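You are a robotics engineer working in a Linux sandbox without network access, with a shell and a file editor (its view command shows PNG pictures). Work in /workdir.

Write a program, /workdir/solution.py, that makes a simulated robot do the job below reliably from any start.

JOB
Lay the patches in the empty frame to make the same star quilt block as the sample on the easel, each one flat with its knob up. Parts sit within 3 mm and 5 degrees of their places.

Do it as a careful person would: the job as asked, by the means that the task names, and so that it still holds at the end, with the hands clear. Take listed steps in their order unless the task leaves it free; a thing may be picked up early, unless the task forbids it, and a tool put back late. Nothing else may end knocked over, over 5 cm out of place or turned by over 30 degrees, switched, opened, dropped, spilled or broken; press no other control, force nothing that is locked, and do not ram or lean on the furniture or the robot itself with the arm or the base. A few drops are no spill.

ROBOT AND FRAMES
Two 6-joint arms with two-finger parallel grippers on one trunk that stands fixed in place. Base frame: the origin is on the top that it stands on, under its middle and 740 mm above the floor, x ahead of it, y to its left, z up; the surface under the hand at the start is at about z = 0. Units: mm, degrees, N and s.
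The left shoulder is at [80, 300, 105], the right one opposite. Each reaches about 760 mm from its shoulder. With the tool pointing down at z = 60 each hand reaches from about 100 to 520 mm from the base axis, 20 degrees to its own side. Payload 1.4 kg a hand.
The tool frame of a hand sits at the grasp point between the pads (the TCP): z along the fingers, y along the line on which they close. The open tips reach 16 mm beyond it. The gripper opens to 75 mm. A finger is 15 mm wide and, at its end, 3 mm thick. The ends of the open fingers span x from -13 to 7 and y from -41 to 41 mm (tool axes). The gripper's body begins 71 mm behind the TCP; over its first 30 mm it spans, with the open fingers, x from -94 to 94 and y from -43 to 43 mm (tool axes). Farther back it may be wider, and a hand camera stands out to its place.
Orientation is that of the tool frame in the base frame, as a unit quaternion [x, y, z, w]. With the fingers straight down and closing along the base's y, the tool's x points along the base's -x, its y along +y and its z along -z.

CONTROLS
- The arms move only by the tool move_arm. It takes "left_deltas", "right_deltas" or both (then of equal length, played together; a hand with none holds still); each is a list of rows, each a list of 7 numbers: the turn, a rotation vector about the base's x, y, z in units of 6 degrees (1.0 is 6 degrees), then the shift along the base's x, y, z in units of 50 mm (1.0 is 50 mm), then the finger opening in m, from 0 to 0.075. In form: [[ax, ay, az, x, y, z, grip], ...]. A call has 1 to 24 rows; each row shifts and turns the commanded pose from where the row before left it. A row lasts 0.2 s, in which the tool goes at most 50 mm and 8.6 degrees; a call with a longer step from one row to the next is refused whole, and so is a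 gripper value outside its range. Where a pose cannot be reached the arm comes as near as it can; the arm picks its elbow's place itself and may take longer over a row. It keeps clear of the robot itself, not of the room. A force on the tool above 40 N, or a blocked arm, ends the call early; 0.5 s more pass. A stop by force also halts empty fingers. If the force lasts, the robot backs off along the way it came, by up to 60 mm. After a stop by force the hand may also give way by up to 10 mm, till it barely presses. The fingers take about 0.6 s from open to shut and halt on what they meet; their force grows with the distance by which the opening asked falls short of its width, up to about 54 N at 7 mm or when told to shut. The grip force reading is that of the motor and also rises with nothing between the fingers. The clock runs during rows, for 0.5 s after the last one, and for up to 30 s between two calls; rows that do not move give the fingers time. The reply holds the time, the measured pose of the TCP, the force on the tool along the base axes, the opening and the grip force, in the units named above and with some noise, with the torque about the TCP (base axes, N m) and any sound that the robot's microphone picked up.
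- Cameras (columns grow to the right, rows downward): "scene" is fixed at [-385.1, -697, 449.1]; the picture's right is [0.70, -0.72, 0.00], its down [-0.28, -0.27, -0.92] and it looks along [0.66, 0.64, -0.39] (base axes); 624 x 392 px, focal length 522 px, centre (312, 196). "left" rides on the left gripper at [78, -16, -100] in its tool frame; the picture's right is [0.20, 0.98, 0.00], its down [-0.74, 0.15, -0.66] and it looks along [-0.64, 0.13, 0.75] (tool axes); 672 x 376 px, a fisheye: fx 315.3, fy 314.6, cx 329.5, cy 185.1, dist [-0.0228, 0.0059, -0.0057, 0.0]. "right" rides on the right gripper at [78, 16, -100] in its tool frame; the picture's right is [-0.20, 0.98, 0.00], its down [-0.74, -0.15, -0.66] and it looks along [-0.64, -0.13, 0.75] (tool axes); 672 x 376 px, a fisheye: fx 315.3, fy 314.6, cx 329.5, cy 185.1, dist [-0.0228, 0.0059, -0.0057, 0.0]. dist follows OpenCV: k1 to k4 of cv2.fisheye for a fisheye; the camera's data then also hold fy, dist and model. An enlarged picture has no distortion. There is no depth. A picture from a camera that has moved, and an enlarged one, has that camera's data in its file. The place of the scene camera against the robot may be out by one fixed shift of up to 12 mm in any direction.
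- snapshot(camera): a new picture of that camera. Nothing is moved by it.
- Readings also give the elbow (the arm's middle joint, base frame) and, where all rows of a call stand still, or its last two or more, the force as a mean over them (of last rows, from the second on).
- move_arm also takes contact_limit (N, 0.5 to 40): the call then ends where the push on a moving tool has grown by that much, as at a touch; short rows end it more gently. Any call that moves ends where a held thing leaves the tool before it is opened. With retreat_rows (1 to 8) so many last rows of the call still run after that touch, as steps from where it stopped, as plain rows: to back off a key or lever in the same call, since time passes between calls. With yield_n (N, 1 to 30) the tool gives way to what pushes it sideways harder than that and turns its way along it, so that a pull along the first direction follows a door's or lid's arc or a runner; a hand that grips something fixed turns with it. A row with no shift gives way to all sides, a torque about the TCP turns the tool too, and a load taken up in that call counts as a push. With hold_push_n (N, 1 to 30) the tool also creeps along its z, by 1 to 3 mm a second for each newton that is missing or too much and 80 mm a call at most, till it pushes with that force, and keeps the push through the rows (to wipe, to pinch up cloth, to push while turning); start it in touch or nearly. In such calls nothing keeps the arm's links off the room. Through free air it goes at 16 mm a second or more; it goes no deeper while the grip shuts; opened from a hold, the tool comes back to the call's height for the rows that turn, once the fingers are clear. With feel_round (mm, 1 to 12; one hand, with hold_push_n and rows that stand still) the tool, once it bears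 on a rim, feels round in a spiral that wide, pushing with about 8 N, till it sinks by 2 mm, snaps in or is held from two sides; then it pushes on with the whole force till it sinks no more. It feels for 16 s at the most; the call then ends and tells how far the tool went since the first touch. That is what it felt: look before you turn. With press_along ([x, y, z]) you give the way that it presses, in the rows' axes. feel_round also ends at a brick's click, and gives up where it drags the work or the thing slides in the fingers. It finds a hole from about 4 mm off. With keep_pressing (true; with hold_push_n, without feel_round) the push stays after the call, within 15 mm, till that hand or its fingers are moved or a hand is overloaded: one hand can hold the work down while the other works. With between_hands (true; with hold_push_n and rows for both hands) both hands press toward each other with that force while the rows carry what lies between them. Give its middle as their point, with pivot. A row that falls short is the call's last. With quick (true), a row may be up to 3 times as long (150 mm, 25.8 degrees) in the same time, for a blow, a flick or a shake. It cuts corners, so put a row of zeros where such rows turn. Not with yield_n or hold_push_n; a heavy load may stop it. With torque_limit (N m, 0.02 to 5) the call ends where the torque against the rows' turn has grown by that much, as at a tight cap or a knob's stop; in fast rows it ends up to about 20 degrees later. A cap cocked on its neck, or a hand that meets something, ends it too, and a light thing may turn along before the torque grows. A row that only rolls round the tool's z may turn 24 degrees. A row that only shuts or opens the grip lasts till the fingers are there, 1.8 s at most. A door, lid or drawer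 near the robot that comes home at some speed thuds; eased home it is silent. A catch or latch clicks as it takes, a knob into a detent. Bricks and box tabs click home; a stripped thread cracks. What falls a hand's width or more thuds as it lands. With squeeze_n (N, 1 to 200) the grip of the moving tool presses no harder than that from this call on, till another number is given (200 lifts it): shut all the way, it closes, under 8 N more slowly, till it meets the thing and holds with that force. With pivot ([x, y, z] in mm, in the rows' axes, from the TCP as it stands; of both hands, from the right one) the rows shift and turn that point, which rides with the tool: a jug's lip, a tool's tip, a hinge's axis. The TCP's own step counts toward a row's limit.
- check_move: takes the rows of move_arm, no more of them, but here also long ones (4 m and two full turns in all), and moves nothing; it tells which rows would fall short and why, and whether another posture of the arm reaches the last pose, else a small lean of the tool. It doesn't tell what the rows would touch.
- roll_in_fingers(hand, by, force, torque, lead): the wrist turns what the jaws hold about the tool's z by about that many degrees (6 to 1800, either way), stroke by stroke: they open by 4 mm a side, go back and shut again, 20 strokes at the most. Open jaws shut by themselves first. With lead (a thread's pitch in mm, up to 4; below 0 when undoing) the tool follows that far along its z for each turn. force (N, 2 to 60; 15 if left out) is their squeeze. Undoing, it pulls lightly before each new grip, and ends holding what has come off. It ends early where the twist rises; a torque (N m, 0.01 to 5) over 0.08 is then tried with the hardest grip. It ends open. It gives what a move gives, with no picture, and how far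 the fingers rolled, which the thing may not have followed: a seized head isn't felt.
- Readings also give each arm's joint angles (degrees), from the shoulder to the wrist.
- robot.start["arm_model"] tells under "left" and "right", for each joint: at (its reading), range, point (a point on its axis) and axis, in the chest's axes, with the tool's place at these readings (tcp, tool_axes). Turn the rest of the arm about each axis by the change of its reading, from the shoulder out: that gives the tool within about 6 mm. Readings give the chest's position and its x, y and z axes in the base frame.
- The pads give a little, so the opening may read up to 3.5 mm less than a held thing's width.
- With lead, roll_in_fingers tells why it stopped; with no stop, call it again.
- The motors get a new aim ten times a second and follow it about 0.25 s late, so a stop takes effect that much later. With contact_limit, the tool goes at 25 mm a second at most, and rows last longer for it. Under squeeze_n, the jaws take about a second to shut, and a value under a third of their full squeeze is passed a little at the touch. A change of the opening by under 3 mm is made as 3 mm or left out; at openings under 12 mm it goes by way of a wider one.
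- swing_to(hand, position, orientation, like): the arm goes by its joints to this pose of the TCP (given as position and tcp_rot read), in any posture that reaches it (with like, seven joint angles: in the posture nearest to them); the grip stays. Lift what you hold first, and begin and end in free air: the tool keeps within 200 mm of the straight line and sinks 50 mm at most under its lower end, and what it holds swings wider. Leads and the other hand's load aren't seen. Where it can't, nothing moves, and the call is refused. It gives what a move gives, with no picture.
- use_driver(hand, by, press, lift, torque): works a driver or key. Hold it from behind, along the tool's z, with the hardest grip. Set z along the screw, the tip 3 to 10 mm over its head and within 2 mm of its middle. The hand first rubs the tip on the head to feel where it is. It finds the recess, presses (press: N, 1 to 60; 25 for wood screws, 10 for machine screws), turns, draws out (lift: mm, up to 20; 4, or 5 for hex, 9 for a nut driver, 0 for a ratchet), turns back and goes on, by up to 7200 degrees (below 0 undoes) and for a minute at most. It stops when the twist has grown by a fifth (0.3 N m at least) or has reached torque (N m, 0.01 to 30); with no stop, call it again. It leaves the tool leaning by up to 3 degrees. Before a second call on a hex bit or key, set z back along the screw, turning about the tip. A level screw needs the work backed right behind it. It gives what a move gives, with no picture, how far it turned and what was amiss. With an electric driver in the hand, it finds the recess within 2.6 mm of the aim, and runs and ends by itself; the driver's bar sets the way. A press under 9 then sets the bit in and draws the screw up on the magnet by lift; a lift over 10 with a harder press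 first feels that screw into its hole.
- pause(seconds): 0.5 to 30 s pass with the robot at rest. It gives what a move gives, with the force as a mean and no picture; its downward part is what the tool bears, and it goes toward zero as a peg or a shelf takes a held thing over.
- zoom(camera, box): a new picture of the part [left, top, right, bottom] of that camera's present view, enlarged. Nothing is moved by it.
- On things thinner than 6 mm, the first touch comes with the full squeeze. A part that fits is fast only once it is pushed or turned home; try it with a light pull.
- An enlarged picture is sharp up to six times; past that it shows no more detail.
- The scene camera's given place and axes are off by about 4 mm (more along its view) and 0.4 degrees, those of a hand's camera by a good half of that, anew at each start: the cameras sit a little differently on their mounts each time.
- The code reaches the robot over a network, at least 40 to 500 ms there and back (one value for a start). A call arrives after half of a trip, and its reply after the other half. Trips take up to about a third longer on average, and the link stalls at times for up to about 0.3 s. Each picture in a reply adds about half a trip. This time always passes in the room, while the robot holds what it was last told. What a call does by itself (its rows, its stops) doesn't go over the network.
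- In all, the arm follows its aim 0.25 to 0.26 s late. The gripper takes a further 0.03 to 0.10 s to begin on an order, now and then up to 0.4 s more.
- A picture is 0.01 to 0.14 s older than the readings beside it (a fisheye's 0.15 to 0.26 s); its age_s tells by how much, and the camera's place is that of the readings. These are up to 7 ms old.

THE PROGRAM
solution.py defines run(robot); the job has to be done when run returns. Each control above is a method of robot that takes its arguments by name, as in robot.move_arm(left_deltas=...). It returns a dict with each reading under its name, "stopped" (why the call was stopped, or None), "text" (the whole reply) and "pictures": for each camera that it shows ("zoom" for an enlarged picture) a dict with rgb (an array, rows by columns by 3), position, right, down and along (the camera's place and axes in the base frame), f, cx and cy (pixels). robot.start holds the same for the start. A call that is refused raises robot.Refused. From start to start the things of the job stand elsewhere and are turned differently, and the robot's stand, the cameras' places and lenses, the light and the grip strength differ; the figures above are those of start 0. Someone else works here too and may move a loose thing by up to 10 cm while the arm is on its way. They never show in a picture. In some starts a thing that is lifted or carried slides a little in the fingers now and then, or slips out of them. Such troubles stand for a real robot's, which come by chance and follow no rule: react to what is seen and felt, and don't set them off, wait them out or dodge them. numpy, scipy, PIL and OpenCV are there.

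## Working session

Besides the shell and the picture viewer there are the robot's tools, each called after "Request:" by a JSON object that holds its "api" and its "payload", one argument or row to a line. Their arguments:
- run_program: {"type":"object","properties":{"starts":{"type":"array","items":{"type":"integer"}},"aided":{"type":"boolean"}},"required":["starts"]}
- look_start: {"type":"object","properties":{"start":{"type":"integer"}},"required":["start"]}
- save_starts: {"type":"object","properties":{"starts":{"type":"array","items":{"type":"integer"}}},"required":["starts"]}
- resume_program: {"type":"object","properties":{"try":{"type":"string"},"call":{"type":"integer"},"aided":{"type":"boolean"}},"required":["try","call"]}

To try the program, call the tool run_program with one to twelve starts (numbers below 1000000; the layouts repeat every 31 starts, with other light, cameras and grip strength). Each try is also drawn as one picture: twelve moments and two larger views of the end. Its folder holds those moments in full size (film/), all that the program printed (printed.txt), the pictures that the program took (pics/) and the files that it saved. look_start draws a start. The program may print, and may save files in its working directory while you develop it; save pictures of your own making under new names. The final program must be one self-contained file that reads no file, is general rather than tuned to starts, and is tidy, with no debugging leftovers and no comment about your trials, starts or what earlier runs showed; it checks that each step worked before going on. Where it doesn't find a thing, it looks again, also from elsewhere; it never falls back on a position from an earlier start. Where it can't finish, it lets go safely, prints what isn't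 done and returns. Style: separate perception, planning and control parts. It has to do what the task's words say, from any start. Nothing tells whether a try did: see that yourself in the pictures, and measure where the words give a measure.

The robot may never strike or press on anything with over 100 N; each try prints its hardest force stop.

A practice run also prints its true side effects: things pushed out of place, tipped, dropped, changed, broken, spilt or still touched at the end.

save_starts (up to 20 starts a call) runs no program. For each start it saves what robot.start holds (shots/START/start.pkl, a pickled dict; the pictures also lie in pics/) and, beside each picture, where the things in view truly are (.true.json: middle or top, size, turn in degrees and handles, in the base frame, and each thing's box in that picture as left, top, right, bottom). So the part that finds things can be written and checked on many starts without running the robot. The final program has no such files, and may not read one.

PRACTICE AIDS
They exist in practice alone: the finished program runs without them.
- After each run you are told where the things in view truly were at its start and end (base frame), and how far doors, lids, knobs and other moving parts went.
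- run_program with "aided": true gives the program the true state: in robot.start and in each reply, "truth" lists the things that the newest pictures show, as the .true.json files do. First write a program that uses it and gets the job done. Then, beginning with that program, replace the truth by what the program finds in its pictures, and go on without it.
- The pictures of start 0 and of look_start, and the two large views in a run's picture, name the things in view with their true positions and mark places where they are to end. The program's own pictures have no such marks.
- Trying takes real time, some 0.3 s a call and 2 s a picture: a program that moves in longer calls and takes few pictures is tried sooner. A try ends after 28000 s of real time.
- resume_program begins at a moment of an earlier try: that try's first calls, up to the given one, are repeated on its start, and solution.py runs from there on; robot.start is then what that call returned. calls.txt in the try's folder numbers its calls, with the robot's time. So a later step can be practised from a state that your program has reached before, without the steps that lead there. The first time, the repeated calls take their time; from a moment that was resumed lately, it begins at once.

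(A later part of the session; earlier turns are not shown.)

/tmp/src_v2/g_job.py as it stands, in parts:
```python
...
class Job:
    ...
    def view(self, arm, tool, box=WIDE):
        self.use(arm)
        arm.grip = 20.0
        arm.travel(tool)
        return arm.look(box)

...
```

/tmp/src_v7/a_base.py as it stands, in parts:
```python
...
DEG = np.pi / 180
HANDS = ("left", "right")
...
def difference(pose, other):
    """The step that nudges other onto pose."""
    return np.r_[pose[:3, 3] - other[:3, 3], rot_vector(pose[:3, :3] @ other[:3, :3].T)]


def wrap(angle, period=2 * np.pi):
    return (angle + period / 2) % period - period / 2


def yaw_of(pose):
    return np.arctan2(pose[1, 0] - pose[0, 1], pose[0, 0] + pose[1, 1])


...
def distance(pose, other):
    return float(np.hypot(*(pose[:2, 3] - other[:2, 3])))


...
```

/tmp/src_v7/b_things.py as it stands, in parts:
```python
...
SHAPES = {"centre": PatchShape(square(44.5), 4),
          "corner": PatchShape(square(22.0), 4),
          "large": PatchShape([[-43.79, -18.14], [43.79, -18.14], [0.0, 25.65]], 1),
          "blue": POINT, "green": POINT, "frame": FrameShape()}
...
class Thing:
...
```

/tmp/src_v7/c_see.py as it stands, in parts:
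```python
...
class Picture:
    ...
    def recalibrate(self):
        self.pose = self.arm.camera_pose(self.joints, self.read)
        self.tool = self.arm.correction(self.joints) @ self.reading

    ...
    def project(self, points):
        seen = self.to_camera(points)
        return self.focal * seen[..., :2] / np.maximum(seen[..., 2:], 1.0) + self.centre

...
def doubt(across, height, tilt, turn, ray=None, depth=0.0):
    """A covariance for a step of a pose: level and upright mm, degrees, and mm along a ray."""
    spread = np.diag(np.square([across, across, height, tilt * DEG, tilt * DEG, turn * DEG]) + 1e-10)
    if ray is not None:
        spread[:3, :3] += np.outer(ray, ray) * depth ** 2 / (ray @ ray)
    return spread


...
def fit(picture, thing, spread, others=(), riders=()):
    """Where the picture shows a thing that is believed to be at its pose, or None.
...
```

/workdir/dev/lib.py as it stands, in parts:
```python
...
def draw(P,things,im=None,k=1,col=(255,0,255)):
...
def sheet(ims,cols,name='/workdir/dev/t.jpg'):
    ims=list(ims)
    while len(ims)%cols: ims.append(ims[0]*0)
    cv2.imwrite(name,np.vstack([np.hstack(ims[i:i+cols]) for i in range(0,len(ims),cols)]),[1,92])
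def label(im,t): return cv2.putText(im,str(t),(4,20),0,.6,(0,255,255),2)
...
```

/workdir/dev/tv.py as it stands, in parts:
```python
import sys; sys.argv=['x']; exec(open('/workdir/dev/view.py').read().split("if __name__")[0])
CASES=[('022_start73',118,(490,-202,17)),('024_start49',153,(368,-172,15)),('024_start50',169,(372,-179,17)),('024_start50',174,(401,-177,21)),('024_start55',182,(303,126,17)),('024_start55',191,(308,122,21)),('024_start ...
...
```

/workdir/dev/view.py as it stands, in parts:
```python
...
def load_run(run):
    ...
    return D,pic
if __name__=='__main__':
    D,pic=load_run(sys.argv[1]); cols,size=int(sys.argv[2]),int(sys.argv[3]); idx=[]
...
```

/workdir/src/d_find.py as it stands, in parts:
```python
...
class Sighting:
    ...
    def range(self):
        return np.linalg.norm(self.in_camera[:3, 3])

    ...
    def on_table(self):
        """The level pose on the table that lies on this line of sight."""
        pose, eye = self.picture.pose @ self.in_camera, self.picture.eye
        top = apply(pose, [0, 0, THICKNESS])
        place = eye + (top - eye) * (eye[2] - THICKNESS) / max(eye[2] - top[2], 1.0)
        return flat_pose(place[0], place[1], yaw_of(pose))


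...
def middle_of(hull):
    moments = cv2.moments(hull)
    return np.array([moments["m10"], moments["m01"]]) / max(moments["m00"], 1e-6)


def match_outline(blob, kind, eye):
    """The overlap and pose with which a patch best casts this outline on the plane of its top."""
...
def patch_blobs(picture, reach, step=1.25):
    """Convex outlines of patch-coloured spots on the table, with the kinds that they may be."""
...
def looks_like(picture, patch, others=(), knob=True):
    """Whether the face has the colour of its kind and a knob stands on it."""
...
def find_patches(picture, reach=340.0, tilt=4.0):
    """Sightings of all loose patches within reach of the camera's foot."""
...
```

View /workdir/dev/t.jpg

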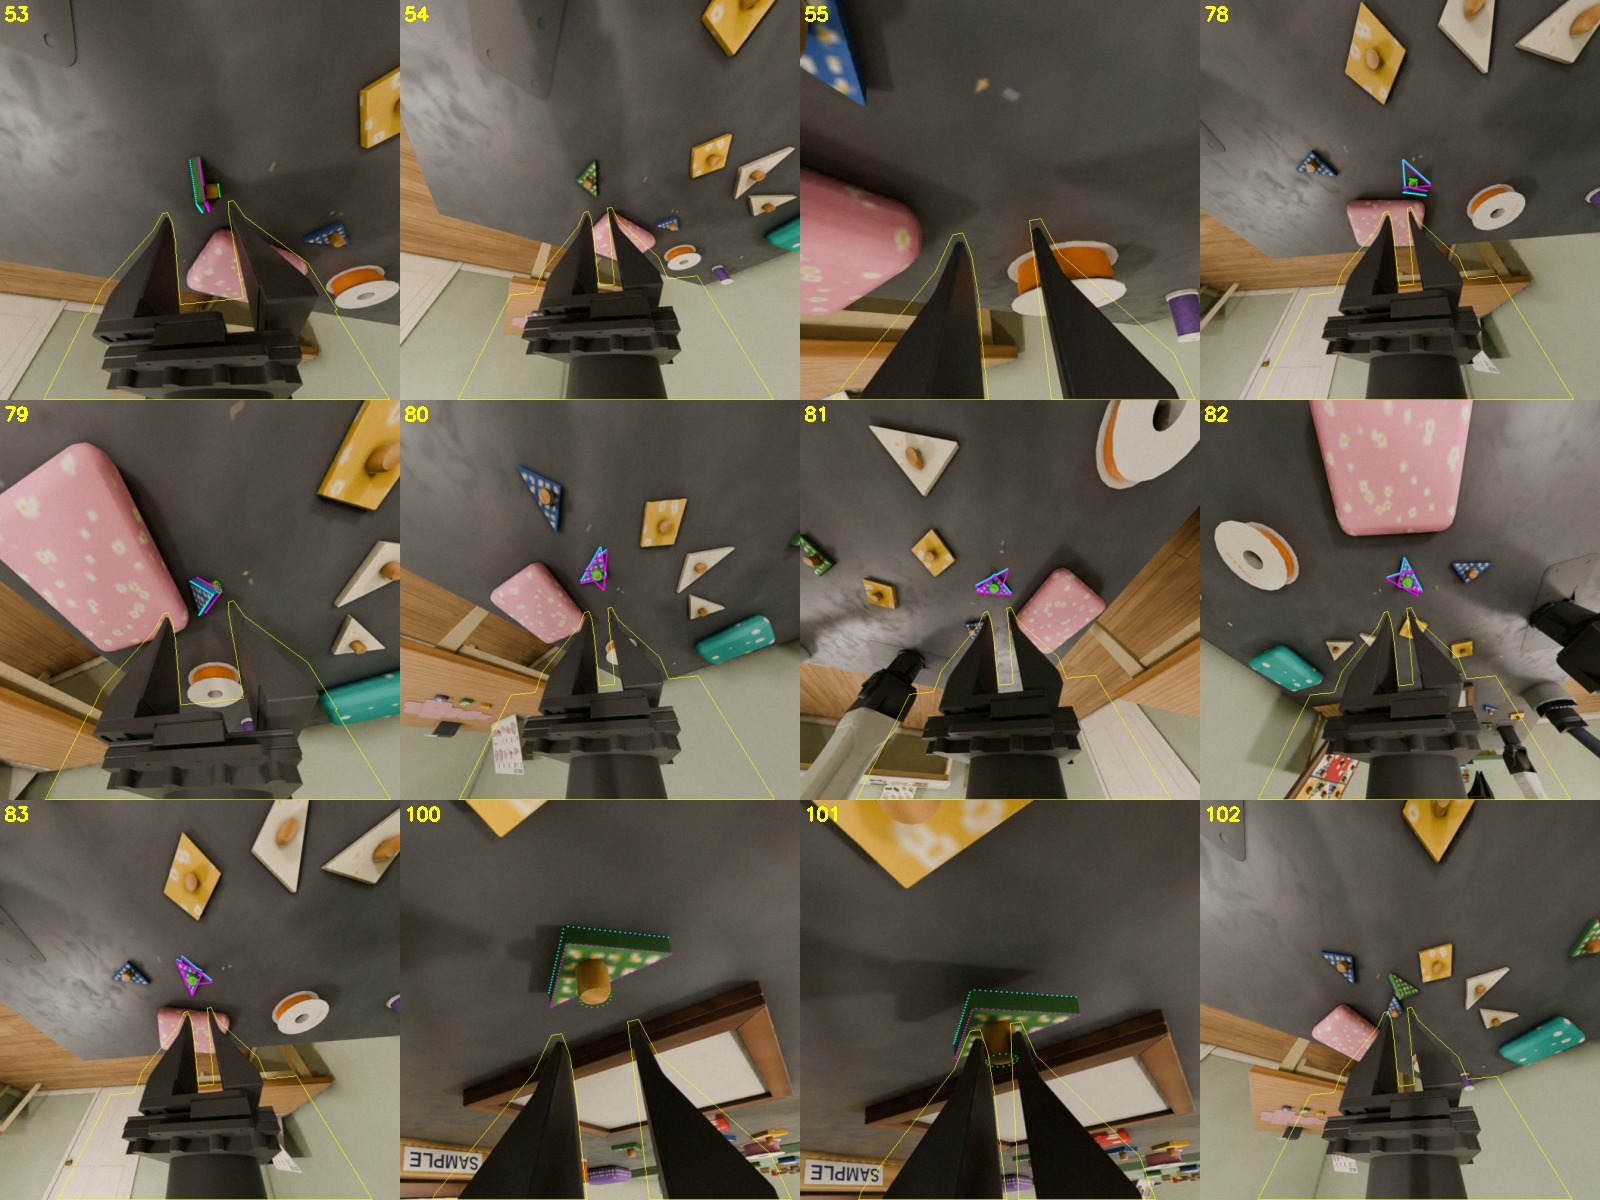

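```bash
cd /workdir && export OMP_NUM_THREADS=1 OPENBLAS_NUM_THREADS=1 && cat dev/lib.py | head -40; cat > dev/t45.py <<'E'
import sys
sys.argv=['x']
exec(open('/workdir/dev/view.py').read().split("if __name__")[0])
D,pic=load_run('032_start9')
for i in (80,81,82,83,85,86,87,88,102,103):
    P=pic(i)
    print(i,[(s.kind,s.on_table[:2,3].round()) for s in find_patches(P,tilt=1.0) if s.kind=='blue'])
    for blob,kinds in patch_blobs(P,340):
        if np.linalg.norm(middle_of(blob)-[308,-445])<25:
            shared,pose=match_outline(blob,'blue',P.eye)
            r=None
            if pose is not None:
                ray=pose[:3,3]-P.eye
                f=fit(P,Thing('blue',pose),doubt(2,1,1,6,ray,.015*np.linalg.norm(ray)))
                r=f and (round(f.support,2),round(f.shown,2),looks_like(P,Thing('blue',f.pose)),looks_like(P,Thing('blue',f.pose),knob=False))
            print('   ',kinds[:2],round(cv2.contourArea(blob)),round(shared,2),r)
print([ (t['name'],t['centre'],t['tilt']) for t in D['pics'][83]['truth'] if 'blue' in t['name']])
E
python3 dev/t45.py
```

```text
import pickle,glob,cv2,numpy as np,sys,os,time
np.set_printoptions(suppress=True,precision=2,linewidth=200)
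for _f in sorted(glob.glob('/workdir/src/[a-z]_*.py')): exec(compile(open(_f).read(),_f,'exec'))
def tool_of(r,h): return pose_of(Rotation.from_quat(r[h+'_tcp_rot']).as_matrix(),r[h+'_position'])
def load_survey(s):
    d=f'/workdir/runs/010_start{s}'; model,chest,log=pickle.load(open(d+'/log.pkl','rb'))
    arms={h:Kinematics({'arm_model':model,'chest position':chest},h) for h in HANDS}
    for h in HANDS: arms[h].hand=h
    pics=[];truth={}
    for (h,q,p,tr,tool),f in zip(log,sorted(glob.glob(d+'/pics/*zoom.png'))):
        p=dict(p,rgb=cv2.imread(f)[...,::-1]); P=Picture(p,arms[h],tool,20); P.rgb=p['rgb']; pics.append(P)
        for t in (tr if isinstance(tr,list) else list(tr.values())[0] if tr else []): truth[(t['name'],tuple(t['centre']))]=t
    return arms,pics,list(truth.values())
def load_old(run,s=14):
    st=pickle.load(open(f'/workdir/shots/{s}/start.pkl','rb')); arm=Kinematics(st,'right')
    pics=[];last=None
    for name,k,r,cmd in pickle.load(open(f'/workdir/runs/{run}/log.pkl','rb')):
        if 'right_position' in r: last=r
        if name=='zoom':
            p=r['pictures']['zoom']; P=Picture(p,arm,tool_of(last,'right'),last['right_grip_width']); P.rgb=p['rgb']; P.truth=r.get('truth'); pics.append(P)
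    return arm,pics
def draw(P,things,im=None,k=1,col=(255,0,255)):
    if im is None:
        im=cv2.resize(np.ascontiguousarray(P.rgb[...,::-1]),None,fx=k,fy=k,interpolation=cv2.INTER_CUBIC)
        cs,_=cv2.findContours(cv2.resize(P.hidden,None,fx=k,fy=k,interpolation=0),cv2.RETR_LIST,cv2.CHAIN_APPROX_SIMPLE); cv2.drawContours(im,cs,-1,(0,255,255),1)
    for t in things:
        e=Edges(P,[t],[o for o in things if o is not t])
        for p,r in zip(e.pixels,e.role): cv2.circle(im,tuple((((p+.5)*k-.5)*16).astype(int)),12,col if r!=FOOT else (255,255,0),-1,cv2.LINE_AA,4)
        if t.kind!='frame':
            for p in P.project(apply(t.pose,at_height(circle(KNOB_RADIUS,16),KNOB_TOP))): cv2.circle(im,tuple((((p+.5)*k-.5)*16).astype(int)),10,(0,255,0),-1,cv2.LINE_AA,4)
    return im
def sheet(ims,cols,name='/workdir/dev/t.jpg'):
    ims=list(ims)
    while len(ims)%cols: ims.append(ims[0]*0)
    cv2.imwrite(name,np.vstack([np.hstack(ims[i:i+cols]) for i in range(0,len(ims),cols)]),[1,92])
def label(im,t): return cv2.putText(im,str(t),(4,20),0,.6,(0,255,255),2)
KIND={'centre patch':'centre','corner patch':'corner','large triangle patch':'large','blue point patch':'blue','green point patch':'green','empty frame':'frame'}
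def true_candidates(t):
    """true poses (knob origin) that a truth entry may mean"""
    k=KIND.get(t['name'])
80 [('blue', array([ 206., -427.]))]
    ['blue'] 1221 0.97 (np.float64(0.68), np.float64(0.99), np.True_, True)
    ['centre', 'corner'] 1221 0.97 (np.float64(0.68), np.float64(0.99), np.True_, True)
81 []
    ['blue'] 1167 0.96 (np.float64(0.6), np.float64(1.0), np.True_, True)
    ['centre', 'corner'] 1173 0.96 (np.float64(0.72), np.float64(1.0), np.True_, True)
82 []
    ['blue'] 1166 0.96 (np.float64(0.65), np.float64(1.0), np.True_, True)
    ['centre', 'corner'] 1166 0.96 (np.float64(0.65), np.float64(1.0), np.True_, True)
83 []
    ['blue'] 1200 0.96 (np.float64(0.67), np.float64(1.0), np.True_, True)
    ['centre', 'corner'] 1200 0.96 (np.float64(0.67), np.float64(1.0), np.True_, True)
85 [('blue', array([ 205., -427.]))]
    ['blue'] 1227 0.97 (np.float64(0.51), np.float64(0.94), np.True_, True)
    ['centre', 'corner'] 1227 0.97 (np.float64(0.51), np.float64(0.94), np.True_, True)
86 []
    ['blue'] 1154 0.97 (np.float64(0.72), np.float64(1.0), np.True_, True)
    ['centre', 'corner'] 1154 0.97 (np.float64(0.72), np.float64(1.0), np.True_, True)
87 []
    ['blue'] 1204 0.96 (np.float64(0.65), np.float64(1.0), np.True_, True)
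    ['centre', 'corner'] 1204 0.96 (np.float64(0.65), np.float64(1.0), np.True_, True)
88 []
    ['blue'] 1205 0.96 (np.float64(0.68), np.float64(1.0), np.True_, True)
    ['centre', 'corner'] 1205 0.96 (np.float64(0.68), np.float64(1.0), np.True_, True)
102 [('blue', array([ 206., -427.]))]
    ['blue'] 1048 0.86 (np.float64(0.53), np.float64(0.62), np.True_, True)
    ['centre', 'corner'] 3341 0.0 None
103 [('blue', array([ 205., -428.])), ('blue', array([ 316., -450.]))]
    ['blue'] 1184 0.96 (np.float64(0.82), np.float64(1.0), np.True_, True)
    ['centre', 'corner'] 3516 0.0 None
[('blue point patch', [136.0, 66.0, 11.0], 0), ('blue point patch', [206.0, -440.0, 11.0], 0), ('blue point patch', [335.0, 373.0, 11.0], 0), ('blue point patch', [294.0, -448.0, 11.0], 0)]
```

```bash
cd /workdir && sed -n 275,350p src/c_see.py; sed -n 285,315p src/d_find.py
```

```text
            miss = found - edges.slopes @ step
            weighted = edges.slopes.T * weight / (1 + (2 * miss / width) ** 2) ** 2
            information = weighted @ edges.slopes
            step = np.linalg.solve(information + stiffness, weighted @ found - stiffness @ offset)
        pose = nudged(pose, step)
        edges.move_to(pose)
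    on_edge = (strength > 0.3) & (abs(found - edges.slopes @ step) < 0.8 + 0.15 * edges.scale)
    tops = np.bincount(edges.wall, top)
    hits = np.maximum(np.bincount(edges.wall, on_edge & top), np.bincount(edges.wall, on_edge & ~top))
    return Fit(pose, information, np.minimum(hits, tops).sum() / max(tops.sum(), 1), edges.shown)


def fit(picture, thing, spread, others=(), riders=()):
    """Where the picture shows a thing that is believed to be at its pose, or None.

    Riders lie on the thing and help to place it; others only hide parts of it."""
    def placed(pose):
        move = pose @ inverse(thing.pose)
        return [Thing(part.kind, move @ part.pose) for part in (thing, *riders)]

    pose = thing.pose
    for share in (1.0, 0.5, 0.1):
        pose = align(picture, placed(pose), share * spread, others)
        if pose is None:
            return None
    found = refine(picture, placed(pose), thing.pose, spread, others)
    if support_of(found) < 0.8:
        found = max(found, refine(picture, placed(thing.pose), thing.pose, spread, others),
                    key=support_of)
    return found


def support_of(found):
    return found.support if found else 0.0


def fit_knob(picture, patch, reach=5.0, step=0.25):
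    """Where a level patch is by its knob's silhouette, for when its own edges lie in dark seams."""
    top = patch.pose @ flat_pose(0, 0, 0, KNOB_TOP - 0.3)
    eye, half = apply(inverse(top), picture.eye), reach + 20
    shrink = eye[2] / (eye[2] + KNOB_TOP - THICKNESS)
    foot = eye[:2] * (1 - shrink)
    length = np.linalg.norm(foot)
    colours, shown = picture.from_above(top, half, step)
    if length > 18:
        return None
    image = np.dstack([40 * np.log(colours[..., 0] + 16), 60 * picture.tints(colours)])
    dy, dx = np.gradient(cv2.GaussianBlur(np.float32(image), (0, 0), 1.0), step, axis=(0, 1))
    side = foot[::-1] * [1, -1] / length
    marks = [((KNOB_RADIUS - 0.2) * out, out) for out in circle(1.0, 36)]
    marks += [(foot + shrink * KNOB_RADIUS * out, out) for out in circle(1.0, 36) if out @ foot > 0]
    marks += [(share * foot + KNOB_RADIUS * (1 - share * (1 - shrink)) * out, out)
              for share in np.arange(1, length) / length for out in (side, -side)]
    in_view = np.mean([shown[tuple(((half + place[::-1]) / step).astype(int))] for place, _ in marks])
    score, size = 0, int(2 * reach / step) + 1
    for place, (x, y) in marks:
        across, along = (np.linalg.norm(change, axis=2) for change in (dx * x + dy * y, dx * y - dy * x))
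        edge = np.float32(np.maximum(across - along, 0) / (across + 6) * shown)
        score = score + cv2.getRectSubPix(edge, (size, size), tuple((half + place) / step))
    _, best, _, place = cv2.minMaxLoc(score / len(marks))
    pose = patch.pose @ flat_pose(*(np.array(place) * step - reach), 0)
    return Fit(pose, None, min(best / (0.35 * in_view + 1e-6), 1.0), in_view ** 2)


def with_knob_rim(picture, found, spread, reach=1.4, step=0.1):
    """A fit's pose, made surer by the knob's far rim, which shows even between the fingers."""
    eye = apply(inverse(found.pose), picture.eye)
    rim = found.pose @ flat_pose(0, 0, np.arctan2(-eye[1], -eye[0]), KNOB_TOP)
    rim = rim @ flat_pose(KNOB_RIM, 0, 0)
    colours = picture.from_above(rim, reach, step)[0].mean(0)
    change = np.gradient(np.c_[30 * np.log(colours[:, 0] + 16), colours[:, 1:]], axis=0)
    miss = np.linalg.norm(change, axis=1).argmax() * step - reach
    if abs(miss) > reach - 1.5 * step:
        return found.pose
    across = rim[:3, :3] @ [1, 0, np.hypot(*eye[:2]) / (eye[2] - KNOB_TOP)]
    slopes = np.r_[across, np.cross(rim[:3, 3] - found.pose[:3, 3], across)]
    points, best = grid(172, MAP_STEP), (0.35, None)
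    for yaw in np.arange(-45, 45, 3) * DEG:
        ring = abs(points @ rot([0, 0, yaw])[:2, :2]).max(1).reshape(int(len(points) ** 0.5), -1)
        rails, inside = (ring > INNER) & (ring < OUTER), ring < INNER - 5
        beyond = (ring > OUTER + 5) & (ring < OUTER + 14)
        score = cv2.filter2D(brown, -1, np.float32(rails / rails.sum() - beyond / beyond.sum() / 2))
        score -= 1 - cv2.filter2D(pale, -1, np.float32(inside / inside.sum()))
        _, top, _, place = cv2.minMaxLoc(score)
        if top > best[0]:
            best = top, flat_pose(*(np.array(place) * MAP_STEP - MAP_HALF + MAP[:2, 3]), yaw)
    return best[1]


def chart(arms, pictures):
    """Calibrate the arms on the pictures; give the frame (or None) and the loose patches."""
    for tilt, gates in ((4.0, (0.22, 0.14, 0.08)), (1.0, (0.08, 0.06))):
        sightings = [s for picture in pictures for s in find_patches(picture, tilt=tilt)]
        for gate in gates:
            chosen = [s for s in sightings if gate < 0.2 or s.range < 290]
            adjust(arms, group(chosen, gate), chosen)
            for picture in set(pictures) - {s.picture for s in chosen}:
                picture.recalibrate()
    frame = Thing("frame", find_frame(pictures))
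    if frame.pose is None:
        frame = None
    for picture in pictures if frame else ():
        if distance(picture.pose, frame.pose) < 380:
            found = fit(picture, frame, doubt(3.5, 3.0, 1.0, 1.5))
            if found and found.support > 0.8 and found.shown > 0.35:
                sightings.append(Sighting.of(picture, "frame", found))
    things = group(sightings, 0.07)
```

```bash
cd /workdir && export OMP_NUM_THREADS=1 OPENBLAS_NUM_THREADS=1 && cat > dev/t46.py <<'E'
import sys
sys.argv=['x']
exec(open('/workdir/dev/view.py').read().split("if __name__")[0])
D,pic=load_run('032_start9')
ims=[]
for i in (80,81,82,83,85,86):
    P=pic(i)
    for blob,kinds in patch_blobs(P,340):
        if np.linalg.norm(middle_of(blob)-[308,-445])<25:
            shared,pose=match_outline(blob,'blue',P.eye)
            ray=pose[:3,3]-P.eye
            f=fit(P,Thing('blue',pose),doubt(2,1,1,6,ray,.015*np.linalg.norm(ray)))
            c=P.project(f.pose[:3,3]).astype(int); k=4
            for im in (draw(P,[Thing('blue',f.pose)],k=k),draw(P,[],k=k)):
                ims.append(label(cv2.resize(im[k*(c[1]-70):k*(c[1]+70),k*(c[0]-70):k*(c[0]+70)],(400,400)),f'{i} {f.support:.2f}'))
            print(difference(f.pose,pose)*np.r_[1,1,1,57,57,57], P.rgb.shape)
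            break
sheet(ims,4)
E
python3 dev/t46.py
```

```text
[-0.48 -0.92 -0.31  0.04 -0.04  0.04] (672, 672, 3)
[-1.28 -1.18  0.74 -0.01  0.04 -1.21] (672, 672, 3)
[-0.93 -0.49 -0.14  0.02 -0.03 -0.23] (672, 672, 3)
[-1.25  0.18  1.78 -0.12 -0.   -1.34] (672, 672, 3)
[-0.52 -1.19 -0.34  0.07 -0.07 -0.24] (672, 672, 3)
[-1.82 -0.57 -0.04  0.03  0.   -0.58] (672, 672, 3)
```

View /workdir/dev/t.jpg

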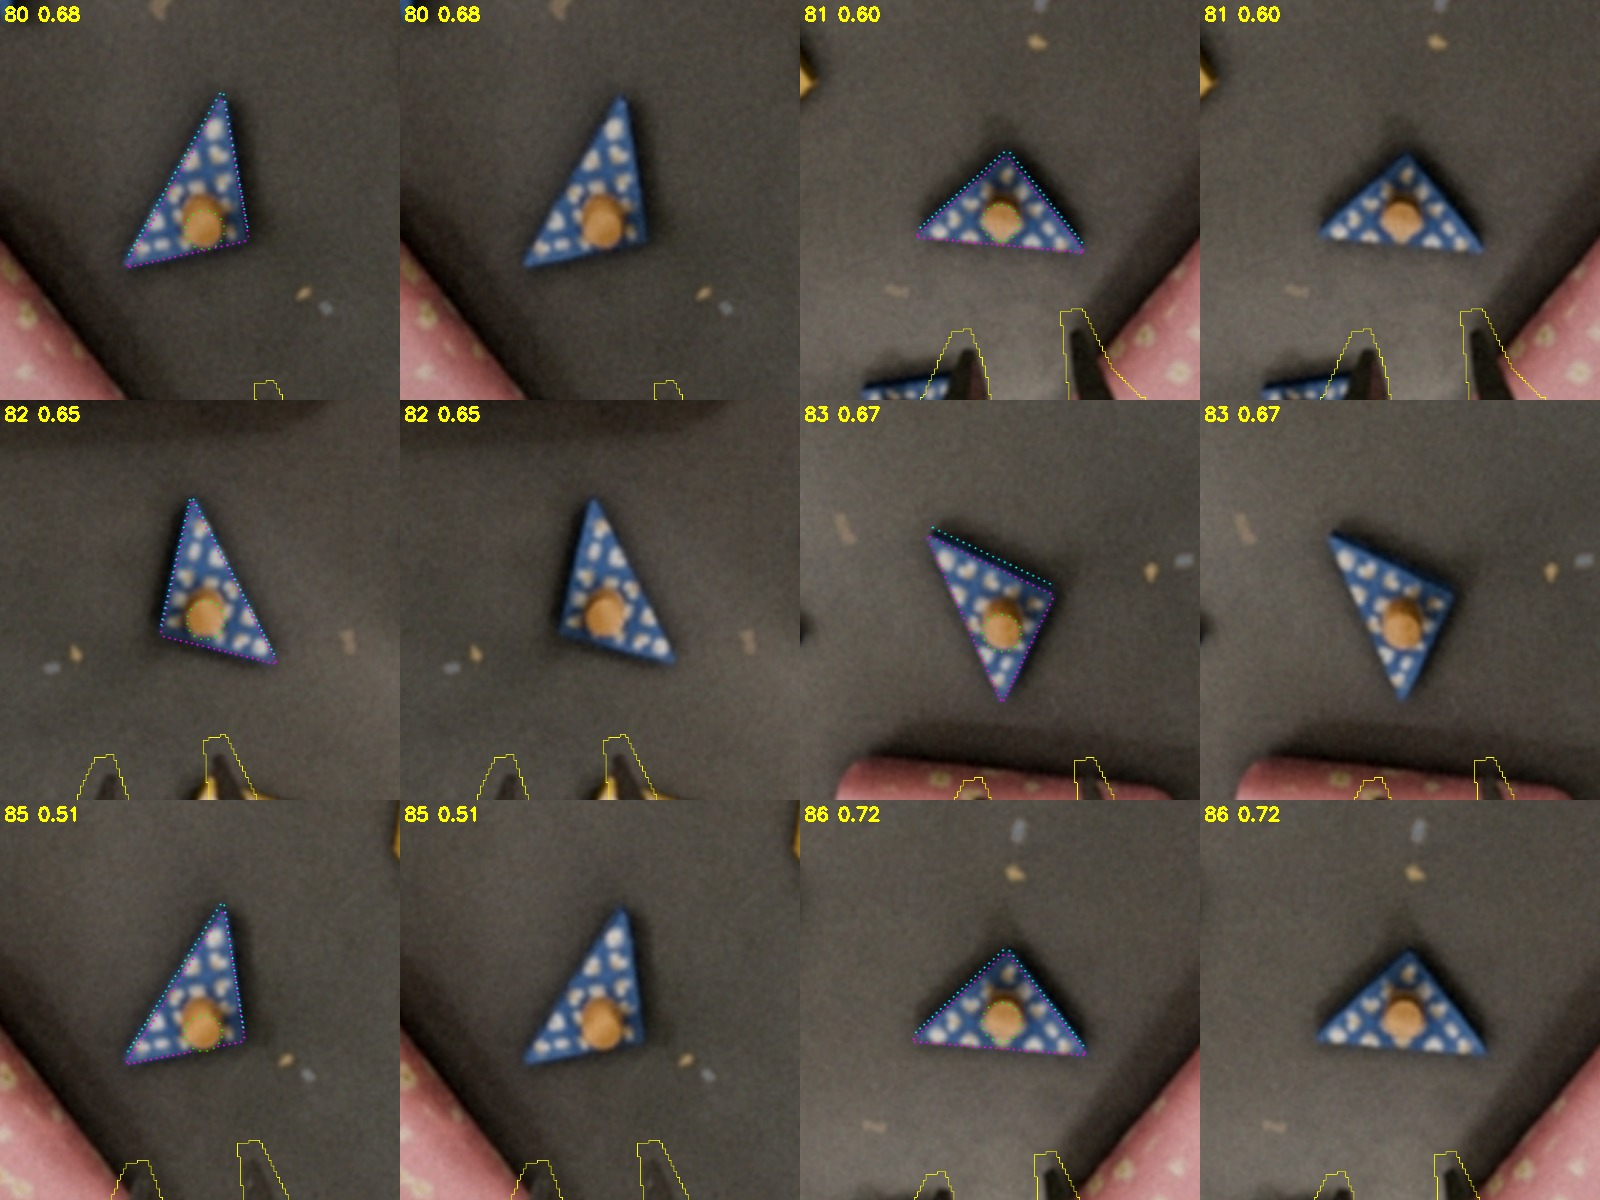

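```bash
cd /workdir && export OMP_NUM_THREADS=1 OPENBLAS_NUM_THREADS=1 && nproc && cat > dev/t47.py <<'E'
import sys
sys.argv=['x']
exec(open('/workdir/dev/view.py').read().split("if __name__")[0])
from multiprocessing import Pool
def job(run):
    D,pic=load_run(run); ch=[k for k in D['keep'] if k[0]=='chart'][0]; loose=ch[3]; errs=dict(zip(HANDS,ch[4])); out=[]
    for i in range(ch[1]+1):
        P=pic(i); P.arm.errors=errs[P.arm.hand]; P.recalibrate()
        for blob,kinds in patch_blobs(P,340):
            for kind in kinds:
                shared,pose=match_outline(blob,kind,P.eye)
                if shared>.8 and looks_like(P,Thing(kind,pose),knob=False):
                    ray=pose[:3,3]-P.eye
                    f=fit(P,Thing(kind,pose),doubt(2,1,1,6,ray,.015*np.linalg.norm(ray)))
                    if f and f.shown>.7 and looks_like(P,Thing(kind,f.pose)):
                        good=any(k==kind and distance(T,f.pose)<12 and abs(wrap(yaw_of(T)-yaw_of(f.pose),SHAPES[k].period))<10*DEG for k,T in loose)
                        out.append((run,i,kind,shared,f.support,good,len(kinds),*f.pose[:2,3],len(loose)))
    return out
runs=[d.split('/')[-1] for d in sorted(glob.glob('/workdir/runs/02[89]_*')+glob.glob('/workdir/runs/030_*'))]
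with Pool(4) as p: R=sum(p.map(job,runs),[])
pickle.dump(R,open('/tmp/t47.pkl','wb'))
for good in (True,False):
    print('good',good)
    for lo,hi in ((.8,.88),(.88,.92),(.92,.94),(.94,1)):
        print(lo,[sum(1 for r in R if r[5]==good and lo<r[3]<=hi and a<r[4]<=b) for a,b in ((0,.4),(.4,.5),(.5,.6),(.6,.75),(.75,1))])
for r in R:
    if not r[5] and r[3]>.92 and r[4]>.45: print(r[:3],np.round(r[3:],2))
E
time python3 dev/t47.py; grep -h -A3 "MOVE blue" runs/0{28,29,30}*/notes.txt >/dev/null; python3 - <<'E'
import glob,re,collections,numpy as np
S=collections.defaultdict(list)
for d in glob.glob('/workdir/runs/02[35689]_*')+glob.glob('/workdir/runs/030_*'):
    k=None
    for l in open(d+'/notes.txt'):
        if ' MOVE ' in l: k=l.split()[4]
        if ' pick (' in l: S[k].append(float(l.split()[-2]))
for k,v in S.items(): v=np.sort(v); print(k,len(v),v[v<.85])
E
```

```text
1
good True
0.8 [0, 3, 4, 12, 147]
0.88 [0, 4, 4, 36, 366]
0.92 [0, 0, 1, 19, 382]
0.94 [0, 3, 17, 158, 4123]
good False
0.8 [119, 127, 240, 145, 8]
0.88 [48, 45, 50, 56, 4]
0.92 [25, 25, 30, 15, 0]
0.94 [216, 104, 44, 16, 0]
('028_start132', 6, 'blue') [ 0.94  0.74  0.    5.    3.43 88.6  16.  ]
('028_start132', 8, 'large') [  0.94   0.5    0.     5.   249.94 126.44  16.  ]
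('028_start132', 9, 'large') [  0.94   0.51   0.     5.   531.73 209.49  16.  ]
('028_start132', 11, 'large') [   0.98    0.46    0.      5.    364.19 -249.32   16.  ]
('028_start132', 15, 'large') [   0.95    0.64    0.      5.    361.81 -242.93   16.  ]
('028_start135', 10, 'large') [   0.93    0.53    0.      5.    507.75 -190.73   16.  ]
('028_start135', 14, 'large') [   0.96    0.62    0.      1.    383.97 -222.92   16.  ]
('028_start135', 17, 'large') [  0.95   0.5    0.     5.   147.24  45.61  16.  ]
('028_start135', 17, 'large') [   0.94    0.55    0.      5.    507.05 -187.23   16.  ]
('028_start135', 19, 'blue') [   0.93    0.62    0.      5.    329.43 -499.62   16.  ]
('028_start136', 7, 'large') [  0.97   0.48   0.     5.   281.5  202.21  17.  ]
('028_start136', 11, 'large') [   0.95    0.55    0.      5.    294.11 -449.35   17.  ]
('028_start136', 15, 'large') [  0.96   0.53   0.     5.   115.42 -35.25  17.  ]
('028_start137', 0, 'large') [  0.97   0.62   0.     5.   359.81 330.97  17.  ]
('028_start137', 4, 'large') [  0.94   0.46   0.     5.   357.21 329.43  17.  ]
('028_start137', 5, 'large') [  0.96   0.51   0.     5.   359.47 325.13  17.  ]
('028_start137', 10, 'large') [   0.97    0.46    0.      5.    277.83 -371.65   17.  ]
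('028_start137', 16, 'large') [  0.96   0.6    0.     1.   383.42  80.45  17.  ]
('028_start138', 10, 'blue') [   0.93    0.72    0.      1.    309.76 -509.56   17.  ]
('028_start138', 10, 'large') [   0.96    0.48    0.      5.    319.64 -518.9    17.  ]
('028_start139', 0, 'large') [  0.97   0.48   0.     5.   264.07 373.86  17.  ]
('028_start139', 1, 'large') [  0.96   0.47   0.     5.   442.46 395.22  17.  ]
('028_start139', 1, 'large') [  0.96   0.49   0.     5.   266.54 379.03  17.  ]
('028_start139', 1, 'large') [  0.96   0.5    0.     5.   392.54 299.35  17.  ]
('028_start139', 7, 'large') [  0.95   0.52   0.     5.   369.54 190.91  17.  ]
('028_start139', 8, 'large') [  0.97   0.47   0.     5.   373.27 191.74  17.  ]
('028_start139', 9, 'large') [  0.94   0.49   0.     5.   439.37 393.43  17.  ]
('028_start139', 11, 'large') [   0.95    0.5     0.      5.    275.77 -409.77   17.  ]
('028_start140', 5, 'large') [  0.92   0.59   0.     1.    98.21 160.79  17.  ]
('028_start140', 6, 'large') [   0.95    0.58    0.      1.    384.21 -125.97   17.  ]
('028_start140', 8, 'large') [  0.96   0.5    0.     5.   476.61 228.76  17.  ]
('028_start140', 9, 'large') [  0.93   0.57   0.     5.   477.8  231.09  17.  ]
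('028_start141', 2, 'large') [  0.94   0.73   0.     1.   594.73 298.16  17.  ]
('028_start141', 4, 'large') [  0.95   0.46   0.     5.   195.08 382.57  17.  ]
('028_start141', 5, 'large') [  0.95   0.47   0.     5.   197.11 380.53  17.  ]
('028_start141', 6, 'blue') [   0.92    0.47    0.      1.    259.22 -146.63   17.  ]
('028_start142', 8, 'large') [  0.95   0.6    0.     5.   489.62  47.53  17.  ]
('028_start142', 9, 'large') [  0.95   0.52   0.     5.   488.83  48.07  17.  ]
('028_start142', 18, 'large') [   0.94    0.47    0.      5.    515.99 -235.61   17.  ]
('028_start143', 1, 'large') [  0.92   0.51   0.     1.   541.4  570.2   16.  ]
('028_start143', 5, 'large') [  0.95   0.51   0.     5.   151.43 -10.74  16.  ]
('028_start143', 12, 'blue') [   0.93    0.72    0.      5.    397.62 -586.78   16.  ]
('028_start143', 14, 'large') [   0.96    0.5     0.      5.    115.36 -474.68   16.  ]
('028_start143', 16, 'large') [  0.93   0.52   0.     5.   330.29  19.66  16.  ]
('028_start144', 5, 'large') [  0.96   0.48   0.     5.   183.88 105.03  17.  ]
('028_start144', 15, 'large') [  0.94   0.46   0.     5.   140.41  10.19  17.  ]
('028_start144', 16, 'large') [   0.96    0.49    0.      5.     72.84 -145.09   17.  ]
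('028_start144', 17, 'large') [  0.92   0.51   0.     5.   185.42 101.54  17.  ]
('028_start145', 8, 'large') [  0.92   0.57   0.     5.   162.58 -11.74  16.  ]
('028_start145', 18, 'large') [   0.95    0.48    0.      5.    122.81 -133.2    16.  ]
('029_start146', 1, 'large') [  0.96   0.46   0.     5.   303.   306.65  17.  ]
('029_start146', 4, 'large') [  0.96   0.47   0.     5.   297.9  305.13  17.  ]
('029_start147', 0, 'large') [  0.95   0.6    0.     5.   259.97 154.39  16.  ]
('029_start148', 10, 'large') [   0.96    0.48    0.      5.    289.42 -422.74   17.  ]
('029_start148', 16, 'large') [  0.96   0.6    0.     1.   388.89  71.87  17.  ]
('029_start148', 19, 'large') [   0.95    0.57    0.      5.    290.36 -422.53   17.  ]
('029_start149', 0, 'large') [  0.93   0.49   0.     1.   422.91 560.99  16.  ]
('029_start149', 10, 'large') [   0.93    0.5     0.      1.    226.71 -230.06   16.  ]
('029_start149', 10, 'large') [   0.95    0.47    0.      1.    227.66 -231.43   16.  ]
('029_start149', 10, 'large') [   0.93    0.47    0.      5.    432.84 -487.3    16.  ]
('029_start149', 12, 'large') [   0.96    0.48    0.      5.    431.31 -488.16   16.  ]
('029_start149', 12, 'large') [   0.95    0.5     0.      5.    295.45 -589.94   16.  ]
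('029_start149', 13, 'large') [   0.96    0.5     0.      5.    295.7  -591.48   16.  ]
('029_start149', 18, 'large') [   0.95    0.47    0.      5.    225.57 -142.15   16.  ]
('029_start149', 18, 'large') [   0.93    0.54    0.      5.    604.62 -222.81   16.  ]
('029_start149', 19, 'large') [   0.93    0.65    0.      5.    431.66 -485.97   16.  ]
('029_start150', 4, 'large') [  0.92   0.66   0.     1.   351.68 169.05  17.  ]
('029_start150', 8, 'large') [  0.93   0.5    0.     1.   215.92   0.97  17.  ]
('029_start150', 14, 'large') [   0.95    0.47    0.      5.     44.23 -538.73   17.  ]
('029_start151', 5, 'large') [  0.93   0.53   0.     1.   130.64  52.28  17.  ]
('029_start151', 9, 'large') [  0.92   0.57   0.     5.   371.43  55.36  17.  ]
('029_start151', 12, 'large') [   0.93    0.47    0.      5.    460.24 -487.06   17.  ]
('029_start151', 19, 'large') [   0.96    0.48    0.      5.    358.64 -370.7    17.  ]
('029_start152', 6, 'large') [  0.94   0.58   0.     1.   382.45 -85.41  17.  ]
('029_start152', 6, 'large') [  0.95   0.6    0.     1.   378.69 -87.55  17.  ]
('029_start152', 10, 'large') [  0.96   0.58   0.     1.   382.91 -73.98  17.  ]
('029_start152', 12, 'large') [   0.96    0.47    0.      5.    433.12 -362.36   17.  ]
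('029_start152', 17, 'large') [  0.94   0.53   0.     5.   222.78 139.96  17.  ]
('029_start153', 0, 'large') [  0.95   0.64   0.     5.   462.14  49.85  17.  ]
('029_start153', 7, 'blue') [  0.92   0.58   0.     1.   454.93  43.62  17.  ]
('029_start153', 7, 'large') [  0.93   0.55   0.     5.   464.77  48.67  17.  ]
('029_start153', 9, 'large') [  0.96   0.66   0.     5.   465.1   47.94  17.  ]
('029_start153', 17, 'large') [   0.95    0.53    0.      5.    369.56 -152.82   17.  ]
('029_start153', 18, 'large') [   0.95    0.55    0.      5.    549.57 -121.31   17.  ]
('029_start154', 5, 'large') [  0.95   0.57   0.     5.   161.8   51.33  17.  ]
('029_start154', 10, 'large') [   0.96    0.5     0.      5.    401.92 -496.81   17.  ]
('029_start154', 19, 'large') [   0.94    0.56    0.      5.    402.51 -496.11   17.  ]
('029_start155', 6, 'large') [   0.95    0.57    0.      1.    239.38 -174.7    17.  ]
('029_start155', 10, 'large') [   0.95    0.47    0.      5.    307.59 -493.66   17.  ]
('029_start155', 15, 'large') [   0.95    0.49    0.      5.    261.3  -289.91   17.  ]
('029_start156', 0, 'large') [  0.97   0.46   0.     5.   261.27 385.37  16.  ]
('029_start156', 1, 'large') [  0.96   0.52   0.     5.   263.66 390.27  16.  ]
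('029_start156', 4, 'large') [  0.97   0.47   0.     5.   164.44 432.16  16.  ]
('029_start156', 5, 'large') [  0.95   0.48   0.     5.   263.69 385.    16.  ]
('029_start156', 6, 'large') [  0.96   0.57   0.     5.   184.44  20.32  16.  ]
('029_start156', 7, 'large') [  0.92   0.58   0.     1.   358.32  -4.39  16.  ]
('029_start156', 9, 'large') [  0.93   0.52   0.     5.   461.22 137.99  16.  ]
('029_start156', 14, 'large') [   0.94    0.46    0.      5.    321.94 -206.55   16.  ]
('029_start156', 15, 'large') [  0.92   0.48   0.     5.   181.27  20.05  16.  ]
('029_start156', 17, 'large') [  0.93   0.52   0.     1.   357.47  -1.69  16.  ]
('029_start156', 17, 'large') [  0.92   0.53   0.     1.   357.37  -1.76  16.  ]
('029_start157', 8, 'blue') [  0.95   0.62   0.     1.   264.16 166.22  17.  ]
('029_start157', 14, 'corner') [   0.94    0.63    0.      1.    188.05 -670.12   17.  ]
('029_start157', 15, 'large') [  0.95   0.53   0.     5.   104.61  -9.85  17.  ]
('029_start157', 17, 'large') [  0.93   0.61   0.     5.   252.95 163.35  17.  ]
('030_start158', 3, 'large') [  0.94   0.66   0.     1.   220.55 404.76  17.  ]
('030_start158', 4, 'large') [  0.92   0.47   0.     5.   418.59 200.11  17.  ]
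('030_start158', 5, 'large') [  0.98   0.54   0.     5.   120.89 183.68  17.  ]
('030_start158', 6, 'large') [   0.94    0.58    0.      1.    374.42 -123.51   17.  ]
('030_start158', 6, 'large') [  0.97   0.59   0.     5.   120.07 182.31  17.  ]
('030_start158', 7, 'large') [  0.92   0.47   0.     1.   255.05 125.98  17.  ]
('030_start158', 14, 'large') [   0.96    0.46    0.      5.    180.58 -455.26   17.  ]
('030_start158', 15, 'large') [   0.92    0.58    0.      1.    273.45 -240.6    17.  ]
('030_start158', 16, 'green') [  0.92   0.75   0.     1.   141.9   11.36  17.  ]
('030_start159', 0, 'large') [  0.97   0.67   0.     5.   238.97 170.68  17.  ]
('030_start159', 5, 'large') [  0.96   0.53   0.     5.   236.46 175.82  17.  ]
('030_start159', 6, 'large') [  0.97   0.5    0.     5.   169.09 228.31  17.  ]
('030_start159', 6, 'large') [  0.98   0.5    0.     5.   235.94 175.71  17.  ]
('030_start159', 8, 'large') [  0.97   0.55   0.     5.   237.53 174.26  17.  ]
('030_start159', 8, 'large') [  0.93   0.52   0.     5.   505.61  94.09  17.  ]
('030_start159', 11, 'large') [   0.96    0.48    0.      5.    552.49 -427.79   17.  ]
('030_start160', 10, 'large') [   0.94    0.52    0.      5.    483.6  -194.03   17.  ]
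('030_start160', 16, 'blue') [ 0.92  0.7   0.    1.   89.74 -1.93 17.  ]
('030_start161', 7, 'large') [  0.96   0.51   0.     5.   364.62  80.11  17.  ]
('030_start161', 15, 'large') [   0.95    0.47    0.      5.    342.04 -315.33   17.  ]
('030_start161', 16, 'large') [  0.93   0.53   0.     1.   223.81 119.8   17.  ]
('030_start161', 16, 'large') [   0.97    0.52    0.      5.     62.56 -132.49   17.  ]
('030_start162', 1, 'large') [  0.97   0.51   0.     5.   338.06 286.28  17.  ]
('030_start162', 5, 'large') [  0.94   0.49   0.     1.   135.11  19.28  17.  ]
('030_start162', 6, 'large') [   0.95    0.62    0.      1.    374.72 -126.     17.  ]
('030_start162', 7, 'blue') [  0.95   0.69   0.     1.   333.36 286.12  17.  ]
('030_start162', 8, 'large') [  0.92   0.63   0.     1.   133.43  20.07  17.  ]
('030_start162', 8, 'large') [  0.92   0.61   0.     1.   133.2   19.88  17.  ]
('030_start162', 14, 'large') [   0.97    0.46    0.      5.    178.41 -289.08   17.  ]
('030_start162', 15, 'large') [  0.93   0.54   0.     1.   133.36  33.64  17.  ]
('030_start163', 6, 'blue') [ 0.94  0.71  0.    5.    3.7  88.7  16.  ]
('030_start163', 7, 'large') [  0.92   0.61   0.     5.   531.   209.75  16.  ]
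('030_start163', 8, 'large') [  0.96   0.5    0.     5.   530.45 201.6   16.  ]
('030_start163', 8, 'large') [  0.94   0.51   0.     5.   250.09 126.27  16.  ]
('030_start163', 9, 'large') [  0.93   0.59   0.     5.   532.28 209.85  16.  ]
('030_start164', 5, 'large') [  0.94   0.47   0.     5.   241.21 178.98  17.  ]
('030_start164', 5, 'large') [  0.97   0.65   0.     5.   136.49  77.25  17.  ]
('030_start164', 6, 'large') [  0.97   0.51   0.     5.   138.84  75.72  17.  ]
('030_start164', 16, 'blue') [  0.94   0.47   0.     1.   141.26  69.3   17.  ]
('030_start164', 16, 'large') [  0.96   0.57   0.     1.   377.37  79.38  17.  ]
('030_start165', 5, 'large') [  0.93   0.47   0.     5.   165.02  25.71  17.  ]
('030_start165', 6, 'large') [  0.97   0.5    0.     5.   251.67 -19.01  17.  ]
('030_start165', 7, 'large') [  0.97   0.51   0.     5.   254.39 -20.54  17.  ]
('030_start165', 10, 'large') [   0.93    0.57    0.      1.    350.81 -175.26   17.  ]
('030_start165', 12, 'large') [   0.96    0.56    0.      5.    379.52 -618.1    17.  ]
('030_start165', 13, 'large') [   0.97    0.5     0.      5.    377.03 -620.32   17.  ]
('030_start165', 15, 'large') [  0.96   0.5    0.     5.   166.28  26.33  17.  ]
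('030_start165', 17, 'large') [  0.97   0.49   0.     5.   254.55 -13.64  17.  ]
('030_start165', 17, 'large') [   0.92    0.55    0.      5.    433.02 -173.16   17.  ]
('030_start165', 18, 'large') [   0.96    0.49    0.      5.    431.3  -172.38   17.  ]
('030_start166', 10, 'large') [   0.96    0.63    0.      1.    230.15 -225.36   16.  ]
('030_start166', 14, 'large') [   0.96    0.63    0.      1.    383.71 -223.43   16.  ]
('030_start166', 15, 'large') [  0.95   0.47   0.     5.   151.21  38.73  16.  ]
('030_start166', 17, 'large') [  0.95   0.47   0.     5.   147.92  45.78  16.  ]
('030_start166', 17, 'large') [   0.93    0.57    0.      5.    508.08 -187.12   16.  ]
('030_start167', 11, 'large') [   0.94    0.45    0.      5.    293.19 -448.52   17.  ]
('030_start167', 16, 'large') [  0.94   0.57   0.     1.   383.1   74.76  17.  ]
('030_start167', 16, 'large') [  0.96   0.58   0.     1.   378.1   75.21  17.  ]
('030_start167', 18, 'large') [  0.93   0.69   0.     5.   105.8  -32.77  17.  ]
('030_start168', 0, 'large') [  0.97   0.56   0.     5.   358.99 332.49  17.  ]
('030_start168', 5, 'large') [  0.96   0.5    0.     5.   358.88 327.    17.  ]
('030_start168', 16, 'large') [  0.94   0.55   0.     1.   381.53  79.4   17.  ]
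('030_start169', 7, 'large') [  0.98   0.55   0.     5.   237.84  72.99  17.  ]
('030_start169', 10, 'large') [   0.96    0.49    0.      5.    317.74 -510.47   17.  ]
('030_start169', 12, 'large') [   0.92    0.72    0.      1.    208.57 -497.36   17.  ]
corner 279 [0.   0.   0.01 0.03 0.06 0.1  0.18 0.25 0.27]
large 290 [0.   0.   0.04 0.05 0.06 0.07 0.22 0.61 0.68]
centre 75 [0.04 0.05]
blue 277 [0.02 0.04 0.05 0.6  0.7  0.81 0.82 0.84]
green 272 [0.   0.   0.05 0.67 0.78]
real	5m48.123s
user	11m2.773s
sys	0m8.739s
```

```bash
cd /workdir && export OMP_NUM_THREADS=1 OPENBLAS_NUM_THREADS=1 && python3 - <<'E'
import glob,re
for d in sorted(glob.glob('/workdir/runs/02[35689]_*')+glob.glob('/workdir/runs/030_*')):
    k=None; L=[l for l in open(d+'/notes.txt') if ' pick ' in l or ' MOVE ' in l]
    for i,l in enumerate(L):
        if ' MOVE ' in l: k=l.split()[4]
        if ' pick (' in l and .5<float(l.split()[-2])<.8: print(d[14:],k,l.strip(),'|',L[i-1].split(']',1)[1][5:45],'|',L[i+1].split(']',1)[1][5:45])
E
```

```text
023_start71 blue [390 p116 827s] pick ([ 0.  -5.2  1.3  0.1  0.  -0.3] 0.70 0.88) |  blue left 0.00 [ 78.2 -76.9] [-58.2 -31 |  blue right 9.38 [ 79.5 -75.6] [ 154. -1
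025_start100 green [558 p156 1144s] pick ([-0.6  1.5  0.1  0.1 -0.1  0.5] 0.78 0.50) |  green left 18.24 [138.5 243.4] [186. 19 |  green left 0.00 [186.1 191.3] [-31.8 -5
025_start121 large [239 p78 461s] pick ([-3.7  4.3 -0.7 -0.   0.   0.8] 0.61 0.78) |  large right 13.45 [346.5 191.6] [ -0.   |  large right 17.90 [345.8 192.6] [ 218. 
025_start121 large [250 p80 496s] pick ([-0.5  3.5  0.3  0.1 -0.  -0. ] 0.68 0.64) |  large right 17.90 [345.8 192.6] [ 218.  |  large right 18.28 [345.8 192.4] [ 218. 
025_start122 blue [417 p133 774s] pick ([ 3.6  2.   0.1 -0.3  0.2  0.1] 0.60 0.72) |  blue right 2.81 [ 541.9 -120.9] [ 31.8  |  blue right 3.36 [ 544.8 -118.6] [ 31.8 
026_start130 green [403 p126 844s] pick ([-0.2  1.5  0.5  0.  -0.4 -0.4] 0.67 0.93) |  green right 7.09 [66.4 20.9] [-31.8 -58 |  green right 11.22 [65.6 21.8] [-31.8 -5
```

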